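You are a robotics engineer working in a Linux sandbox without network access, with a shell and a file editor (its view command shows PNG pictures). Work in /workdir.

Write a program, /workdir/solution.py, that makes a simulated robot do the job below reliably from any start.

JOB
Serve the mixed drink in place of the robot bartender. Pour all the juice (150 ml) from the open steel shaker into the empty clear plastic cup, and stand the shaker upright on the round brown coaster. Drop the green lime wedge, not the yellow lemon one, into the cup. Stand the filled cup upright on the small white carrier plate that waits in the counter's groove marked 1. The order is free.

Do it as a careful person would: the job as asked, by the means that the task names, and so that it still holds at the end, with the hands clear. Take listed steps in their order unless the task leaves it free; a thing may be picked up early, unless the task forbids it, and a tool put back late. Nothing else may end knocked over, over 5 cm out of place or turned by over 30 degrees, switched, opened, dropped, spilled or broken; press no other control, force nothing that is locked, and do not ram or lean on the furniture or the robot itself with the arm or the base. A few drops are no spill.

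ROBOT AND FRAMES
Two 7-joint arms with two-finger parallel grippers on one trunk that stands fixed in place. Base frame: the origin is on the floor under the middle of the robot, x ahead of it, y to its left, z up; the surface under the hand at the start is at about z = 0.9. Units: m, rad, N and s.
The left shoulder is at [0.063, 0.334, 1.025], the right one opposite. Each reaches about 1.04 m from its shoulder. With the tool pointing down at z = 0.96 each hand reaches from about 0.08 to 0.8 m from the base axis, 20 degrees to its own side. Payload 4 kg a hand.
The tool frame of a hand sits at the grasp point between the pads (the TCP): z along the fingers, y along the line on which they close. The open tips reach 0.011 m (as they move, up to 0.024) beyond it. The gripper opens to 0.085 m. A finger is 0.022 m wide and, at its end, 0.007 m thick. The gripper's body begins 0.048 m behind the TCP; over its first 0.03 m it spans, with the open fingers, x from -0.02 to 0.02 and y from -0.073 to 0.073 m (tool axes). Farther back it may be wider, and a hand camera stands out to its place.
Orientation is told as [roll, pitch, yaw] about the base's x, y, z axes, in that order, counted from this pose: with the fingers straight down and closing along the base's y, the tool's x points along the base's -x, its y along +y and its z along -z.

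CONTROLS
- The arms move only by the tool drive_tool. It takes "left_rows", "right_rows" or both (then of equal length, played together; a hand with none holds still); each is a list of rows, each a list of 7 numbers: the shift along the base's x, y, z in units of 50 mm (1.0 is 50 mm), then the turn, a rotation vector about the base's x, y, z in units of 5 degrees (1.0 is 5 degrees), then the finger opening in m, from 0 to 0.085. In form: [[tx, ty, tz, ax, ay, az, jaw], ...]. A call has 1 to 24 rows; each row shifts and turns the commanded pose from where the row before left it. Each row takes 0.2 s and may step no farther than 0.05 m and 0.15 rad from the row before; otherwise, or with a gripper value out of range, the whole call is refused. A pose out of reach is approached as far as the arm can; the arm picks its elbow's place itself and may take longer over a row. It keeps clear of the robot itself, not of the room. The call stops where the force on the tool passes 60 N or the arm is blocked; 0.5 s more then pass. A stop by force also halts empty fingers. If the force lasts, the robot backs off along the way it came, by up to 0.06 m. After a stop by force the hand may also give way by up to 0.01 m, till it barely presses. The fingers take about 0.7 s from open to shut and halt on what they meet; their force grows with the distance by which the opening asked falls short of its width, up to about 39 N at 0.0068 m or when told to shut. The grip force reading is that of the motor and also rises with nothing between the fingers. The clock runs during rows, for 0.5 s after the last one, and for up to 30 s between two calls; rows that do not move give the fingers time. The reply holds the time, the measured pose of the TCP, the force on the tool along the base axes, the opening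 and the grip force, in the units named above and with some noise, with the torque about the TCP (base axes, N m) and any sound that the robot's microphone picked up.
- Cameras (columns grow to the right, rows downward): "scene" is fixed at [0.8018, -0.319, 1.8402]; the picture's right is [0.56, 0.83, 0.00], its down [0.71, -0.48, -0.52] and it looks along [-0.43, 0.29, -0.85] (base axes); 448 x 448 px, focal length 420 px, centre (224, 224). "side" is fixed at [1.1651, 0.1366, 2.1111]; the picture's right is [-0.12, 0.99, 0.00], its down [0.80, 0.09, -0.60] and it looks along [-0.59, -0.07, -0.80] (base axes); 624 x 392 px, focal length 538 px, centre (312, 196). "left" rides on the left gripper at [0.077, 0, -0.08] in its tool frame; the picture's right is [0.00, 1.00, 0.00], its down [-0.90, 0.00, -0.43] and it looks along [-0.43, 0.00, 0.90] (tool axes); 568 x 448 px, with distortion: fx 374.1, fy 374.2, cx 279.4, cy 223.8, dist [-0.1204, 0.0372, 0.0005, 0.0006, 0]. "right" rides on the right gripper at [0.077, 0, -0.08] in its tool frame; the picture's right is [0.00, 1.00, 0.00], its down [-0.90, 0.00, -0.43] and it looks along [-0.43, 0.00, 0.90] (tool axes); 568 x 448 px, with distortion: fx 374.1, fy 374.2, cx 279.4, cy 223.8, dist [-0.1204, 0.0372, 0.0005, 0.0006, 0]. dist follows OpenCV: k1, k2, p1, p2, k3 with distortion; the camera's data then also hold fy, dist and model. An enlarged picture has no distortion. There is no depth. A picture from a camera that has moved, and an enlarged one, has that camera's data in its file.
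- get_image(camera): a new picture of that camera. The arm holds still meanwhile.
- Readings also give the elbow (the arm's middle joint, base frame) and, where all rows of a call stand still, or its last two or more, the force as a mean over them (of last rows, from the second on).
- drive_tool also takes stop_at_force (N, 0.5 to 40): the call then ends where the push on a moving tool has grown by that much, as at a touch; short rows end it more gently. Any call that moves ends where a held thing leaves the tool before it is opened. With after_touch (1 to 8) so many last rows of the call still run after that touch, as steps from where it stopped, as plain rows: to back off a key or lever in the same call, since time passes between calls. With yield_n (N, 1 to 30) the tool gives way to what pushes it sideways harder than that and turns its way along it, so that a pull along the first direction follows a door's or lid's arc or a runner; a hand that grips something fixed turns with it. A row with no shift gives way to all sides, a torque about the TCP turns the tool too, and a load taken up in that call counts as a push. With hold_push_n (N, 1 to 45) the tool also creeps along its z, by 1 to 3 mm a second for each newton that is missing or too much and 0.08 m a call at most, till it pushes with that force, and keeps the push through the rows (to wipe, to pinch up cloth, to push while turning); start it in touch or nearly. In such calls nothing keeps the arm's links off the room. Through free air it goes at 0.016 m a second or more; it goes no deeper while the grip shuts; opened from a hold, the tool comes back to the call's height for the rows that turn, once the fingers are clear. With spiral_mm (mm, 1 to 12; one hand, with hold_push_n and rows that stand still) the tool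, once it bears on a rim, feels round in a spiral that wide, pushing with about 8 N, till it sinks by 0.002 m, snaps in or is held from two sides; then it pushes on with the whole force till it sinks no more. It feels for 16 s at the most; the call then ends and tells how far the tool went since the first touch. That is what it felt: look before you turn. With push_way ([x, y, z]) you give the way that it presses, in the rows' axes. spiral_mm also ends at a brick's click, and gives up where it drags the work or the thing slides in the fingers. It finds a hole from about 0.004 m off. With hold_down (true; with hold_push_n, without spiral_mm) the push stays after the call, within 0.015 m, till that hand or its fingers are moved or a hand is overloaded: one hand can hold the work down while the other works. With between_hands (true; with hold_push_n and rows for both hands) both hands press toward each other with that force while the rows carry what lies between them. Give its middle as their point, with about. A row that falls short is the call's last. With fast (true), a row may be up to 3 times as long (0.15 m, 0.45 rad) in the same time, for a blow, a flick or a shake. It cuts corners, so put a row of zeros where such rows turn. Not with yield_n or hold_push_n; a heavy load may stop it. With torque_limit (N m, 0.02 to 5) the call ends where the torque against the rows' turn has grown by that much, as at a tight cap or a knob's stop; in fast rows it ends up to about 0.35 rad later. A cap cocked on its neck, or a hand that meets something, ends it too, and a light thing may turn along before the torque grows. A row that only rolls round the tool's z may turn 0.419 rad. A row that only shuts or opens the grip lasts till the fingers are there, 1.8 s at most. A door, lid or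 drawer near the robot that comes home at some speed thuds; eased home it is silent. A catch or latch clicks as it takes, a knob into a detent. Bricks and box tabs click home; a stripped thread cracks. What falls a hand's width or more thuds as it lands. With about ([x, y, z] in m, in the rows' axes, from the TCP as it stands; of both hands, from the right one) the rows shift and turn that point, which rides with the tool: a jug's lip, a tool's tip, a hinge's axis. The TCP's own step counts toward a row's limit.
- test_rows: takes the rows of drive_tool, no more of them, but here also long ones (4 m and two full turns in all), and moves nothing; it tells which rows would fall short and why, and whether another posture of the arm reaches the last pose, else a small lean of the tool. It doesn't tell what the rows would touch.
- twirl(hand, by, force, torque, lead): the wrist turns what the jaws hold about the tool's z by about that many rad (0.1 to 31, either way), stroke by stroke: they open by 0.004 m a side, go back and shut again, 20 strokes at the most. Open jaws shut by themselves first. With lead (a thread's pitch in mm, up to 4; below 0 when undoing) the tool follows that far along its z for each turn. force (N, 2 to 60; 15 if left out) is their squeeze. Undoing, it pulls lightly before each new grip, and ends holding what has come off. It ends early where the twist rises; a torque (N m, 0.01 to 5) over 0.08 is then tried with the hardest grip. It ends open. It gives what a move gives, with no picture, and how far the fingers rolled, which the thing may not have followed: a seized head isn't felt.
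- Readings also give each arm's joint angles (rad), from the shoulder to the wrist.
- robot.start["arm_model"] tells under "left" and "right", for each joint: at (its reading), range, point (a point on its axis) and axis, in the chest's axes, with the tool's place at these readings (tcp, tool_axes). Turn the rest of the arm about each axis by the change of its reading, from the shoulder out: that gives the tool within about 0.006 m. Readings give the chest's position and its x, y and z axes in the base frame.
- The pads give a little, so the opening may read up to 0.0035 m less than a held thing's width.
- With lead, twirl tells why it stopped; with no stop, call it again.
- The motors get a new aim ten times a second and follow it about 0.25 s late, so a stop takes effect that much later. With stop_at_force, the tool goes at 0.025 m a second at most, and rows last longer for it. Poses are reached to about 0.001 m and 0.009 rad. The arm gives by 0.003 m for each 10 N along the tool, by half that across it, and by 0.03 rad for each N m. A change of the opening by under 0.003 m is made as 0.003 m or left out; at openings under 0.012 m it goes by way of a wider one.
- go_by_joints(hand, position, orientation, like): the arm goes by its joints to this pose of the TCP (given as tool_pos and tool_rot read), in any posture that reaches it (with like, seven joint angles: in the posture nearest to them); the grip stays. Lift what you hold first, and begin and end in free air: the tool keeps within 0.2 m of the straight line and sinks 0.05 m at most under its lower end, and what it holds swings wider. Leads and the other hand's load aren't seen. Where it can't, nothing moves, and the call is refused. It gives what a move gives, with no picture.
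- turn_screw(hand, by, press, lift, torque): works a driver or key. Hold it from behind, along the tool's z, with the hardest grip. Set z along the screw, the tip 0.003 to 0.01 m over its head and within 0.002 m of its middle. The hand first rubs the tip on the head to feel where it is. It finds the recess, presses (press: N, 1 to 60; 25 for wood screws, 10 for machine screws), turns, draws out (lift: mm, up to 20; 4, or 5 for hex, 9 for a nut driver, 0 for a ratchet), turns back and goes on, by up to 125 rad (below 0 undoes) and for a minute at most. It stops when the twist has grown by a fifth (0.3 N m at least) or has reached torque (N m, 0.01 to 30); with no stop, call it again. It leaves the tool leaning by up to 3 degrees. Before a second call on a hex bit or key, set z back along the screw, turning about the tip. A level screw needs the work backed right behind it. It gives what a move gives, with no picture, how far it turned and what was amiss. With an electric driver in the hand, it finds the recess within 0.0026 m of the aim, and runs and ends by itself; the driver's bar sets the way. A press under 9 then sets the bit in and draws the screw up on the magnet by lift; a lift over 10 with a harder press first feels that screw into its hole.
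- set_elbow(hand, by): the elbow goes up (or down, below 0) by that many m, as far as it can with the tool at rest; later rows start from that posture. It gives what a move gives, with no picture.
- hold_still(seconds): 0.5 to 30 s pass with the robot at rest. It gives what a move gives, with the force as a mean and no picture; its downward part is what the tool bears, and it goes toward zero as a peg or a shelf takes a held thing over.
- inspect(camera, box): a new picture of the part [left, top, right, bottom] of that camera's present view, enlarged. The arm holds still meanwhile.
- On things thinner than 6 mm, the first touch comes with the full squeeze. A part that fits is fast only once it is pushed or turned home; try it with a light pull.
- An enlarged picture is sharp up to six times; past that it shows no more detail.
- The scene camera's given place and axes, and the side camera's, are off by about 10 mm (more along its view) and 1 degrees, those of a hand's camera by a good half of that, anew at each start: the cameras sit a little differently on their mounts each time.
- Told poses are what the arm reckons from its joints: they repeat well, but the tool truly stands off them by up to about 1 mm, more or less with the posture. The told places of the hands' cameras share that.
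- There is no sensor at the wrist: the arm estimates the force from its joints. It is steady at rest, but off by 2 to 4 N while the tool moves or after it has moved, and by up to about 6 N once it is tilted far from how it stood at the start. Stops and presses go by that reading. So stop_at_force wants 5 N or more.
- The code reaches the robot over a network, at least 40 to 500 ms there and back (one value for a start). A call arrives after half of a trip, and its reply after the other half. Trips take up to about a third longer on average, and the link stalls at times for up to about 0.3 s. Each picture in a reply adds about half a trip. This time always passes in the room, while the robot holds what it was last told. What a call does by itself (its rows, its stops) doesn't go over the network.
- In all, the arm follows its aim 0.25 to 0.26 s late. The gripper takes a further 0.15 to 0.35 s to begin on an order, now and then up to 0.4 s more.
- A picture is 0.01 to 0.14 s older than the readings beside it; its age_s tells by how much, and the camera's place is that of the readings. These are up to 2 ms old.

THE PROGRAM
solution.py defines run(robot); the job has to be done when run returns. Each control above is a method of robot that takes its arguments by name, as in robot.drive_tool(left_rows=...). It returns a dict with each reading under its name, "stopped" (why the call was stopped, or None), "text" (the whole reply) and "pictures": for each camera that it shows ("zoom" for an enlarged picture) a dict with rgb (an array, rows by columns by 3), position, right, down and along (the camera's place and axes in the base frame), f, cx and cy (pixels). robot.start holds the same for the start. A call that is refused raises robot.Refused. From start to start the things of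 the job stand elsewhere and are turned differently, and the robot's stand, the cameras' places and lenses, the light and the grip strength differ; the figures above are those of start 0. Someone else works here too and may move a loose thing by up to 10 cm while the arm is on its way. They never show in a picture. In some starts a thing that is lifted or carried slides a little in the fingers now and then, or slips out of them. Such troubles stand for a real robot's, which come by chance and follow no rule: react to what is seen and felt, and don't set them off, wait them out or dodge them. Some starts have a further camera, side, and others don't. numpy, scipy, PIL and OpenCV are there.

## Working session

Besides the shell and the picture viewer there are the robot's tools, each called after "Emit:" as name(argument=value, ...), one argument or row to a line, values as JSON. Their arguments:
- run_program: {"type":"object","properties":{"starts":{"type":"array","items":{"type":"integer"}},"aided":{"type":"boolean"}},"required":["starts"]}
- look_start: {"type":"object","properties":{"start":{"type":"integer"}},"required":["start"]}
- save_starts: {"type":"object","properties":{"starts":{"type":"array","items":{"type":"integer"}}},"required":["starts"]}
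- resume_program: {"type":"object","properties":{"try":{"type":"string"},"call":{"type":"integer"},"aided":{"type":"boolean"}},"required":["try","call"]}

Start 0 reads:
time_s: 0.0
left_tool_pos: [0.3322, 0.1767, 1.2022]
left_tool_rot: [0.0, 0.0, 0.0]
left_force: [0.0, 0.0, 0.0]
left_moment: [0.0, 0.0, 0.0]
left_width: 0.0851
left_gripper_force: 0.0
left_joint angles: [0.583, 0.01, 0.075, 1.349, 0.0, 1.782, 2.634]
left_elbow: [0.0671, 0.3319, 1.4459]
right_tool_pos: [0.3591, -0.1121, 1.202]
right_tool_rot: [0.0, 0.0, 0.0]
right_force: [0.0, 0.0, 0.0]
right_moment: [0.0, 0.0, 0.0]
right_width: 0.0851
right_gripper_force: 0.0
right_joint angles: [0.607, 0.154, -0.024, 1.19, 0.003, 1.798, 2.512]
right_elbow: [0.115, -0.2981, 1.4411]
chest position: [0.0, -0.0, 1.0248]
chest axes: [[1.0, -0.0002, 0.0], [0.0002, 1.0, 0.0], [0.0, 0.0, 1.0]]
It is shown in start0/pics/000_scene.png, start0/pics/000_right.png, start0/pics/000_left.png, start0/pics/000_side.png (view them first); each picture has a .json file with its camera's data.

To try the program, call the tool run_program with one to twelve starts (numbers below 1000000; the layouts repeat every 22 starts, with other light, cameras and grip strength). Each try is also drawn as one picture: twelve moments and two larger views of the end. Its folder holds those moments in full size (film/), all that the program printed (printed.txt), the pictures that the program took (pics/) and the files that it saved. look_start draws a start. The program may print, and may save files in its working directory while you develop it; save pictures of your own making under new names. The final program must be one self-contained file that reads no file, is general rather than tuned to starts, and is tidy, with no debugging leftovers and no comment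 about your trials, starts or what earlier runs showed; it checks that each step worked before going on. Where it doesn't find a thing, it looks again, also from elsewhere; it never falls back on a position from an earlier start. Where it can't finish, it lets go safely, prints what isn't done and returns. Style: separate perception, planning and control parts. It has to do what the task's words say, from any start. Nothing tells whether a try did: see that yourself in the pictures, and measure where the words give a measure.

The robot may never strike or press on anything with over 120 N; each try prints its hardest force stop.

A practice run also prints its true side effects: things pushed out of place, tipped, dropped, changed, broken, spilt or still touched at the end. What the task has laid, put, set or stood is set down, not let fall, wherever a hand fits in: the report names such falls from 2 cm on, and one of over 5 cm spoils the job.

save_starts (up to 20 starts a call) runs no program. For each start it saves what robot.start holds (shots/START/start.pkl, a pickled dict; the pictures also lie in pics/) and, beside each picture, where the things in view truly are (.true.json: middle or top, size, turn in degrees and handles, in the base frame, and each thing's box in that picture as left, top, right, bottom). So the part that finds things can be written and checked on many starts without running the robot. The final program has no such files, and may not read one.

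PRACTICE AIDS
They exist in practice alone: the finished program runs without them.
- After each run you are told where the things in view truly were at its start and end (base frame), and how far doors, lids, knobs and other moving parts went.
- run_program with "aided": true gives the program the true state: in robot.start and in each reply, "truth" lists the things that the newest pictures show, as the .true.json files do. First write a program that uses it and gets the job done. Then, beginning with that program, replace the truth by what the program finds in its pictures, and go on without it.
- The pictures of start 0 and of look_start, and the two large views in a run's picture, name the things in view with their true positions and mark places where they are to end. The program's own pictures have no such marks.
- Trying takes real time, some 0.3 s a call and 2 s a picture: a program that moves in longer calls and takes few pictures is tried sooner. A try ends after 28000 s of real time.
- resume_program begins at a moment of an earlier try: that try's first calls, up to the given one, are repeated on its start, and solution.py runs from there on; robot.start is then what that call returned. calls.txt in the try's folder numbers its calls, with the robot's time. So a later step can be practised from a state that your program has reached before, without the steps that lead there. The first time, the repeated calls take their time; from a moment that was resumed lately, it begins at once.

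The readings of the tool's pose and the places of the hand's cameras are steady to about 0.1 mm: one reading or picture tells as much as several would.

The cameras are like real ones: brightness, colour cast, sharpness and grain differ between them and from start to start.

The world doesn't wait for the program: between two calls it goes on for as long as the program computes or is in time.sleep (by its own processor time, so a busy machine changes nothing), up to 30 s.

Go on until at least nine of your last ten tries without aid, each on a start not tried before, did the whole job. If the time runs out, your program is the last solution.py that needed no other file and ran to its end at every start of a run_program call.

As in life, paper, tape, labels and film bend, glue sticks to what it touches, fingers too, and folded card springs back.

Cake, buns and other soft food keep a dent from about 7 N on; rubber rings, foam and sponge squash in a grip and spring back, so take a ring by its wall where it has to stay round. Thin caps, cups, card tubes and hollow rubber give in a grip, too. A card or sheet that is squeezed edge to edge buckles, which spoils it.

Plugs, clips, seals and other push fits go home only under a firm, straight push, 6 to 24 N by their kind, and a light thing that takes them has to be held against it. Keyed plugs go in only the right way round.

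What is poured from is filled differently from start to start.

```bash
cd /workdir; ls -laR . | head -50; for f in start0/pics/*.json; do echo $f; cat $f; echo; done; nproc; free -g; python3 -c "import cv2, scipy, numpy; print(cv2.__version__, scipy.__version__, numpy.__version__)"; python3 --version; pip list 2>/dev/null
```

```text
.:
total 16
drwxr-xr-x  4 agent agent 4096 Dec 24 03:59 .
drwxr-xr-x 22 root  root  4096 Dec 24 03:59 ..
drwxr-xr-x  2 agent agent 4096 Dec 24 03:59 pics
drwxr-xr-x  3 agent agent 4096 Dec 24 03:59 start0

./pics:
total 8
drwxr-xr-x 2 agent agent 4096 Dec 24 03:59 .
drwxr-xr-x 4 agent agent 4096 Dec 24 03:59 ..

./start0:
total 12
drwxr-xr-x 3 agent agent 4096 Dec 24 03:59 .
drwxr-xr-x 4 agent agent 4096 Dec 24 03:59 ..
drwxr-xr-x 2 agent agent 4096 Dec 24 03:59 pics

./start0/pics:
total 1240
drwxr-xr-x 2 agent agent   4096 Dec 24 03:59 .
drwxr-xr-x 3 agent agent   4096 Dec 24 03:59 ..
-rw-r--r-- 1 agent agent    267 Jan  1  1970 000_left.json
-rw-r--r-- 1 agent agent 286532 Jan  1  1970 000_left.png
-rw-r--r-- 1 agent agent    271 Jan  1  1970 000_right.json
-rw-r--r-- 1 agent agent 315657 Jan  1  1970 000_right.png
-rw-r--r-- 1 agent agent    197 Jan  1  1970 000_scene.json
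-rw-r--r-- 1 agent agent 303160 Jan  1  1970 000_scene.png
-rw-r--r-- 1 agent agent    198 Jan  1  1970 000_side.json
-rw-r--r-- 1 agent agent 328911 Jan  1  1970 000_side.png
start0/pics/000_left.json
{"position": [0.2563, 0.177, 1.2819], "right": [0.0006, 1.0, 0.0002], "down": [0.902, -0.0007, 0.4318], "along": [0.4318, 0.0, -0.902], "f": 374.1, "cx": 279.4, "cy": 223.8, "fy": 374.2, "dist": [-0.1204, 0.0372, 0.0005, 0.0006, 0], "model": "radial", "age_s": 0.032}
start0/pics/000_right.json
{"position": [0.2819, -0.1125, 1.2827], "right": [0.0005, 1.0, 0.0], "down": [0.9019, -0.0004, 0.4319], "along": [0.4319, -0.0003, -0.9019], "f": 374.1, "cx": 279.4, "cy": 223.8, "fy": 374.2, "dist": [-0.1204, 0.0372, 0.0005, 0.0006, 0], "model": "radial", "age_s": 0.02}
start0/pics/000_scene.json
{"position": [0.8018, -0.319, 1.8402], "right": [0.5611, 0.8277, 0.0], "down": [0.7065, -0.4789, -0.5211], "along": [-0.4313, 0.2924, -0.8535], "f": 419.7, "cx": 224.0, "cy": 224.0, "age_s": 0.045}
start0/pics/000_side.json
{"position": [1.1651, 0.1366, 2.1111], "right": [-0.1162, 0.9932, 0.0], "down": [0.7961, 0.0932, -0.5979], "along": [-0.5939, -0.0695, -0.8015], "f": 538.5, "cx": 312.0, "cy": 196.0, "age_s": 0.052}
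2
               total        used        free      shared  buff/cache   available
Mem:               3           0           3           0           0           3
Swap:              0           0           0
4.12.0 1.16.1 2.3.5
Python 3.13.15
```

View /workdir/start0/pics/000_scene.png

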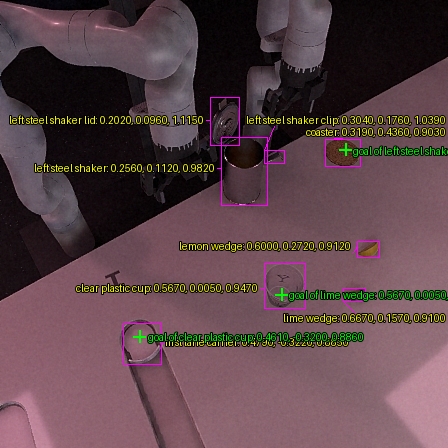

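View /workdir/start0/pics/000_side.png

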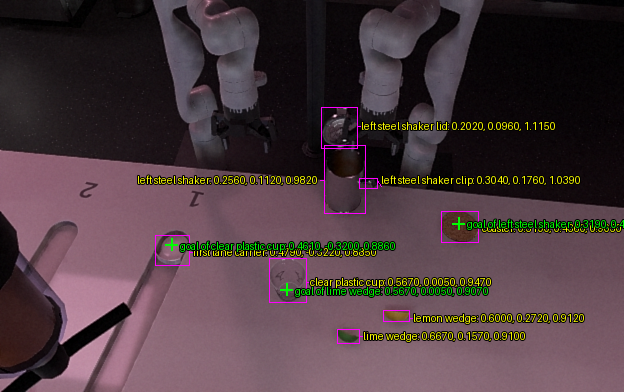

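View /workdir/start0/pics/000_left.png

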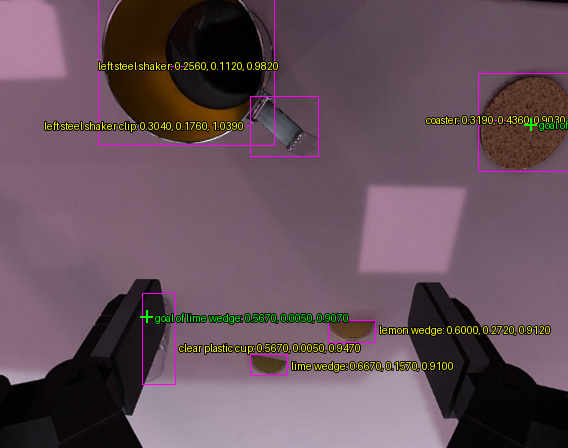

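View /workdir/start0/pics/000_right.png

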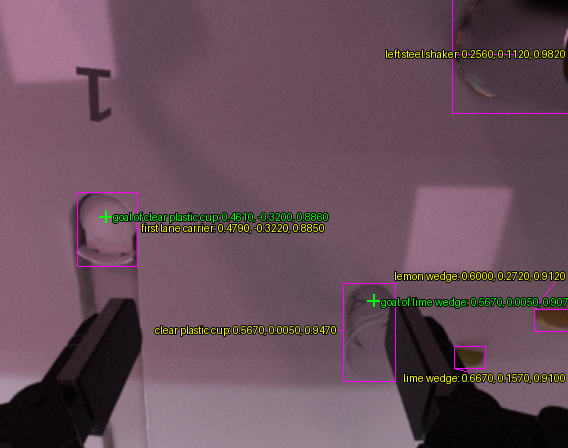

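Emit:
save_starts(
  starts=[0,1,2,3,4,5,6,7,8,9,10,11,12,13,14,15,16,17,18,19],
)

```text
shots/0: start.pkl, pics/000_scene.true.json, pics/000_right.true.json, pics/000_left.true.json, pics/000_side.true.json
shots/1: start.pkl, pics/000_scene.true.json, pics/000_right.true.json, pics/000_left.true.json, pics/000_side.true.json
shots/2: start.pkl, pics/000_scene.true.json, pics/000_right.true.json, pics/000_left.true.json, pics/000_side.true.json
shots/3: start.pkl, pics/000_scene.true.json, pics/000_right.true.json, pics/000_left.true.json, pics/000_side.true.json
shots/4: start.pkl, pics/000_scene.true.json, pics/000_right.true.json, pics/000_left.true.json, pics/000_side.true.json
shots/5: start.pkl, pics/000_scene.true.json, pics/000_right.true.json, pics/000_left.true.json, pics/000_side.true.json
shots/6: start.pkl, pics/000_scene.true.json, pics/000_right.true.json, pics/000_left.true.json, pics/000_side.true.json
shots/7: start.pkl, pics/000_scene.true.json, pics/000_right.true.json, pics/000_left.true.json, pics/000_side.true.json
shots/8: start.pkl, pics/000_scene.true.json, pics/000_right.true.json, pics/000_left.true.json, pics/000_side.true.json
shots/9: start.pkl, pics/000_scene.true.json, pics/000_right.true.json, pics/000_left.true.json, pics/000_side.true.json
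shots/10: start.pkl, pics/000_scene.true.json, pics/000_right.true.json, pics/000_left.true.json, pics/000_side.true.json
shots/11: start.pkl, pics/000_scene.true.json, pics/000_right.true.json, pics/000_left.true.json, pics/000_side.true.json
shots/12: start.pkl, pics/000_scene.true.json, pics/000_right.true.json, pics/000_left.true.json, pics/000_side.true.json
shots/13: start.pkl, pics/000_scene.true.json, pics/000_right.true.json, pics/000_left.true.json, pics/000_side.true.json
shots/14: start.pkl, pics/000_scene.true.json, pics/000_right.true.json, pics/000_left.true.json, pics/000_side.true.json
shots/15: start.pkl, pics/000_scene.true.json, pics/000_right.true.json, pics/000_left.true.json, pics/000_side.true.json
shots/16: start.pkl, pics/000_scene.true.json, pics/000_right.true.json, pics/000_left.true.json, pics/000_side.true.json
shots/17: start.pkl, pics/000_scene.true.json, pics/000_right.true.json, pics/000_left.true.json, pics/000_side.true.json
shots/18: start.pkl, pics/000_scene.true.json, pics/000_right.true.json, pics/000_left.true.json, pics/000_side.true.json
shots/19: start.pkl, pics/000_scene.true.json, pics/000_right.true.json, pics/000_left.true.json, pics/000_side.true.json
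```

```bash
cd /workdir; ls shots/0 shots/0/pics; cat shots/0/pics/000_scene.true.json; echo; python3 -c "
import pickle
s=pickle.load(open('shots/0/start.pkl','rb'))
for k,v in s.items():
    if k=='pictures':
        for c,p in v.items(): print(c,{a:(b.shape if a=='rgb' else b) for a,b in p.items()})
    else: print(k,v)
"
```

```text
shots/0:
pics
start.pkl

shots/0/pics:
000_left.json
000_left.png
000_left.true.json
000_right.json
000_right.png
000_right.true.json
000_scene.json
000_scene.png
000_scene.true.json
000_side.json
000_side.png
000_side.true.json
{"time_s": 0.0, "things": [{"name": "left steel shaker", "centre": [0.256, 0.112, 0.982], "size": [0.105, 0.117, 0.164], "yaw": 107.0, "tilt": 0, "foot_top_z": [0.9, 1.064], "box": [221, 137, 267, 205]}, {"name": "clear plastic cup", "centre": [0.567, 0.005, 0.947], "size": [0.092, 0.092, 0.093], "yaw": -84.0, "tilt": 0, "foot_top_z": [0.9, 0.993], "box": [264, 263, 305, 308]}, {"name": "coaster", "centre": [0.319, 0.436, 0.903], "size": [0.1, 0.1, 0.006], "yaw": 161.0, "tilt": 0, "foot_top_z": [0.9, 0.906], "box": [325, 139, 360, 166]}, {"name": "lime wedge", "centre": [0.667, 0.157, 0.91], "size": [0.056, 0.024, 0.021], "yaw": -105.0, "tilt": 0, "foot_top_z": [0.9, 0.921], "box": [343, 288, 365, 301]}, {"name": "first lane plate", "top": [0.461, -0.32, 0.886], "size": [0.072, 0.072], "yaw": -90.0}, {"name": "left steel shaker clip", "centre": [0.304, 0.176, 1.039], "handles": [[0.314, 0.19, 1.043]], "moves": "turns", "axis": [-0.82, 0.57, 0.0], "pivot": [0.292, 0.159, 1.025], "now": 50.0, "shut_open": [0.0, 50.0], "box": [264, 150, 284, 163]}, {"name": "left steel shaker lid", "centre": [0.202, 0.096, 1.115], "handles": [[0.196, 0.094, 1.177]], "moves": "turns", "axis": [0.3, -0.95, 0.0], "pivot": [0.207, 0.097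, 1.058], "now": 95.0, "shut_open": [0.0, 105.0], "box": [210, 97, 239, 145]}, {"name": "first lane carrier", "centre": [0.479, -0.322, 0.885], "handles": [[0.515, -0.327, 0.902]], "moves": "slides", "axis": [-0.99, 0.13, 0.0], "now": 0.9, "shut_open": [0.0, 0.9], "box": [123, 323, 161, 364]}, {"name": "lemon wedge", "centre": [0.6, 0.272, 0.912], "size": [0.064, 0.027, 0.023], "yaw": -90.0, "tilt": 0, "foot_top_z": [0.9, 0.923], "box": [357, 241, 379, 257]}]}
stopped None
text time_s: 0.0
left_tool_pos: [0.3322, 0.1767, 1.2022]
left_tool_rot: [0.0, 0.0, 0.0]
left_force: [0.0, 0.0, 0.0]
left_moment: [0.0, 0.0, 0.0]
left_width: 0.0851
left_gripper_force: 0.0
left_joint angles: [0.583, 0.01, 0.075, 1.349, 0.0, 1.782, 2.634]
left_elbow: [0.0671, 0.3319, 1.4459]
right_tool_pos: [0.3591, -0.1121, 1.202]
right_tool_rot: [0.0, 0.0, 0.0]
right_force: [0.0, 0.0, 0.0]
right_moment: [0.0, 0.0, 0.0]
right_width: 0.0851
right_gripper_force: 0.0
right_joint angles: [0.607, 0.154, -0.024, 1.19, 0.003, 1.798, 2.512]
right_elbow: [0.115, -0.2981, 1.4411]
chest position: [0.0, -0.0, 1.0248]
chest axes: [[1.0, -0.0002, 0.0], [0.0002, 1.0, 0.0], [0.0, 0.0, 1.0]]
time_s 0.0
left_tool_pos [0.3322, 0.1767, 1.2022]
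left_tool_rot [0.0, 0.0, 0.0]
left_force [0.0, 0.0, 0.0]
left_moment [0.0, 0.0, 0.0]
left_width 0.0851
left_gripper_force 0.0
left_joint angles [0.583, 0.01, 0.075, 1.349, 0.0, 1.782, 2.634]
left_elbow [0.0671, 0.3319, 1.4459]
right_tool_pos [0.3591, -0.1121, 1.202]
right_tool_rot [0.0, 0.0, 0.0]
right_force [0.0, 0.0, 0.0]
right_moment [0.0, 0.0, 0.0]
right_width 0.0851
right_gripper_force 0.0
right_joint angles [0.607, 0.154, -0.024, 1.19, 0.003, 1.798, 2.512]
right_elbow [0.115, -0.2981, 1.4411]
chest position [0.0, -0.0, 1.0248]
chest axes [[1.0, -0.0002, 0.0], [0.0002, 1.0, 0.0], [0.0, 0.0, 1.0]]
scene {'position': array([ 0.8018, -0.319 ,  1.8402]), 'right': array([0.5611, 0.8277, 0.    ]), 'down': array([ 0.7065, -0.4789, -0.5211]), 'along': array([-0.4313,  0.2924, -0.8535]), 'f': 419.7, 'cx': 224.0, 'cy': 224.0, 'age_s': 0.045, 'rgb': (448, 448, 3)}
right {'position': array([ 0.2819, -0.1125,  1.2827]), 'right': array([5.e-04, 1.e+00, 0.e+00]), 'down': array([ 9.019e-01, -4.000e-04,  4.319e-01]), 'along': array([ 4.319e-01, -3.000e-04, -9.019e-01]), 'f': 374.1, 'cx': 279.4, 'cy': 223.8, 'fy': 374.2, 'dist': array([-0.1204,  0.0372,  0.0005,  0.0006,  0.    ]), 'model': 'radial', 'age_s': 0.02, 'rgb': (448, 568, 3)}
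left {'position': array([0.2563, 0.177 , 1.2819]), 'right': array([6.e-04, 1.e+00, 2.e-04]), 'down': array([ 9.020e-01, -7.000e-04,  4.318e-01]), 'along': array([ 0.4318,  0.    , -0.902 ]), 'f': 374.1, 'cx': 279.4, 'cy': 223.8, 'fy': 374.2, 'dist': array([-0.1204,  0.0372,  0.0005,  0.0006,  0.    ]), 'model': 'radial', 'age_s': 0.032, 'rgb': (448, 568, 3)}
side {'position': array([1.1651, 0.1366, 2.1111]), 'right': array([-0.1162,  0.9932,  0.    ]), 'down': array([ 0.7961,  0.0932, -0.5979]), 'along': array([-0.5939, -0.0695, -0.8015]), 'f': 538.5, 'cx': 312.0, 'cy': 196.0, 'age_s': 0.052, 'rgb': (392, 624, 3)}
arm_model {'left': {'at': [0.58259, 0.00995, 0.07505, 1.34949, -0.00052, 1.78233, 2.63388], 'range': [[-3.05433, 3.05433], [-2.19911, 2.19911], [-3.05433, 3.05433], [0.03491, 2.53073], [-3.05433, 3.05433], [-2.04204, 2.04204], [-3.05433, 3.05433]], 'point': [[0.06, 0.33, -0.1284], [0.063, 0.3345, 0.0], [0.0682, 0.3387, 0.2104], [0.0669, 0.3319, 0.4207], [0.2418, 0.2273, 0.4645], [0.3323, 0.1768, 0.4867], [0.3322, 0.1767, 0.3193]], 'axis': [[0.0, 0.0, -1.0], [0.5502, 0.8351, 0.0], [0.0083, -0.0055, 1.0], [0.486, 0.8739, 0.0007], [0.8544, -0.4753, 0.2099], [0.4861, 0.8739, 0.0002], [0.0, 0.0002, -1.0]], 'slides': [False, False, False, False, False, False, False], 'tcp': [0.3322, 0.1767, 0.1772], 'tool_axes': [[-1.0, -0.0001, 0.0], [-0.0001, 1.0, 0.0002], [0.0, 0.0002, -1.0]]}, 'right': {'at': [0.60755, 0.15272, -0.02461, 1.19084, 0.00419, 1.79804, 2.51101], 'range': [[-3.05433, 3.05433], [-2.19911, 2.19911], [-3.05433, 3.05433], [0.03491, 2.53073], [-3.05433, 3.05433], [-2.04204, 2.04204], [-3.05433, 3.05433]], 'point': [[0.06, -0.33, -0.1284], [0.0631, -0.3344, 0.0], [0.093, -0.3214, 0.2079], [0.1155, -0.298, 0.4159], [0.2757, -0.173, 0.4629], [0.3589, -0.112, 0.4868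], [0.3589, -0.1119, 0.3193]], 'axis': [[0.0, 0.0, 1.0], [-0.5709, 0.821, 0.0], [-0.1249, -0.0869, -0.9884], [-0.5907, 0.8069, 0.0037], [-0.7866, -0.5748, -0.2254], [-0.5899, 0.8075, -0.0004], [-0.0004, 0.0002, 1.0]], 'slides': [False, False, False, False, False, False, False], 'tcp': [0.3589, -0.1119, 0.1773], 'tool_axes': [[-1.0, -0.0003, -0.0004], [-0.0003, 1.0, -0.0002], [0.0004, -0.0002, -1.0]]}}
```

Emit:
save_starts(
  starts=[20,21,22,23,24,25,26,27,28,29,30,31,32,33,34,35,36,37,38,39],
)

```text
shots/20: start.pkl, pics/000_scene.true.json, pics/000_right.true.json, pics/000_left.true.json, pics/000_side.true.json
shots/21: start.pkl, pics/000_scene.true.json, pics/000_right.true.json, pics/000_left.true.json, pics/000_side.true.json
shots/22: start.pkl, pics/000_scene.true.json, pics/000_right.true.json, pics/000_left.true.json, pics/000_side.true.json
shots/23: start.pkl, pics/000_scene.true.json, pics/000_right.true.json, pics/000_left.true.json, pics/000_side.true.json
shots/24: start.pkl, pics/000_scene.true.json, pics/000_right.true.json, pics/000_left.true.json, pics/000_side.true.json
shots/25: start.pkl, pics/000_scene.true.json, pics/000_right.true.json, pics/000_left.true.json, pics/000_side.true.json
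shots/26: start.pkl, pics/000_scene.true.json, pics/000_right.true.json, pics/000_left.true.json, pics/000_side.true.json
shots/27: start.pkl, pics/000_scene.true.json, pics/000_right.true.json, pics/000_left.true.json, pics/000_side.true.json
shots/28: start.pkl, pics/000_scene.true.json, pics/000_right.true.json, pics/000_left.true.json, pics/000_side.true.json
shots/29: start.pkl, pics/000_scene.true.json, pics/000_right.true.json, pics/000_left.true.json, pics/000_side.true.json
shots/30: start.pkl, pics/000_scene.true.json, pics/000_right.true.json, pics/000_left.true.json, pics/000_side.true.json
shots/31: start.pkl, pics/000_scene.true.json, pics/000_right.true.json, pics/000_left.true.json, pics/000_side.true.json
shots/32: start.pkl, pics/000_scene.true.json, pics/000_right.true.json, pics/000_left.true.json, pics/000_side.true.json
shots/33: start.pkl, pics/000_scene.true.json, pics/000_right.true.json, pics/000_left.true.json, pics/000_side.true.json
shots/34: start.pkl, pics/000_scene.true.json, pics/000_right.true.json, pics/000_left.true.json, pics/000_side.true.json
shots/35: start.pkl, pics/000_scene.true.json, pics/000_right.true.json, pics/000_left.true.json, pics/000_side.true.json
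shots/36: start.pkl, pics/000_scene.true.json, pics/000_right.true.json, pics/000_left.true.json, pics/000_side.true.json
shots/37: start.pkl, pics/000_scene.true.json, pics/000_right.true.json, pics/000_left.true.json, pics/000_side.true.json
shots/38: start.pkl, pics/000_scene.true.json, pics/000_right.true.json, pics/000_left.true.json, pics/000_side.true.json
shots/39: start.pkl, pics/000_scene.true.json, pics/000_right.true.json, pics/000_left.true.json, pics/000_side.true.json
```

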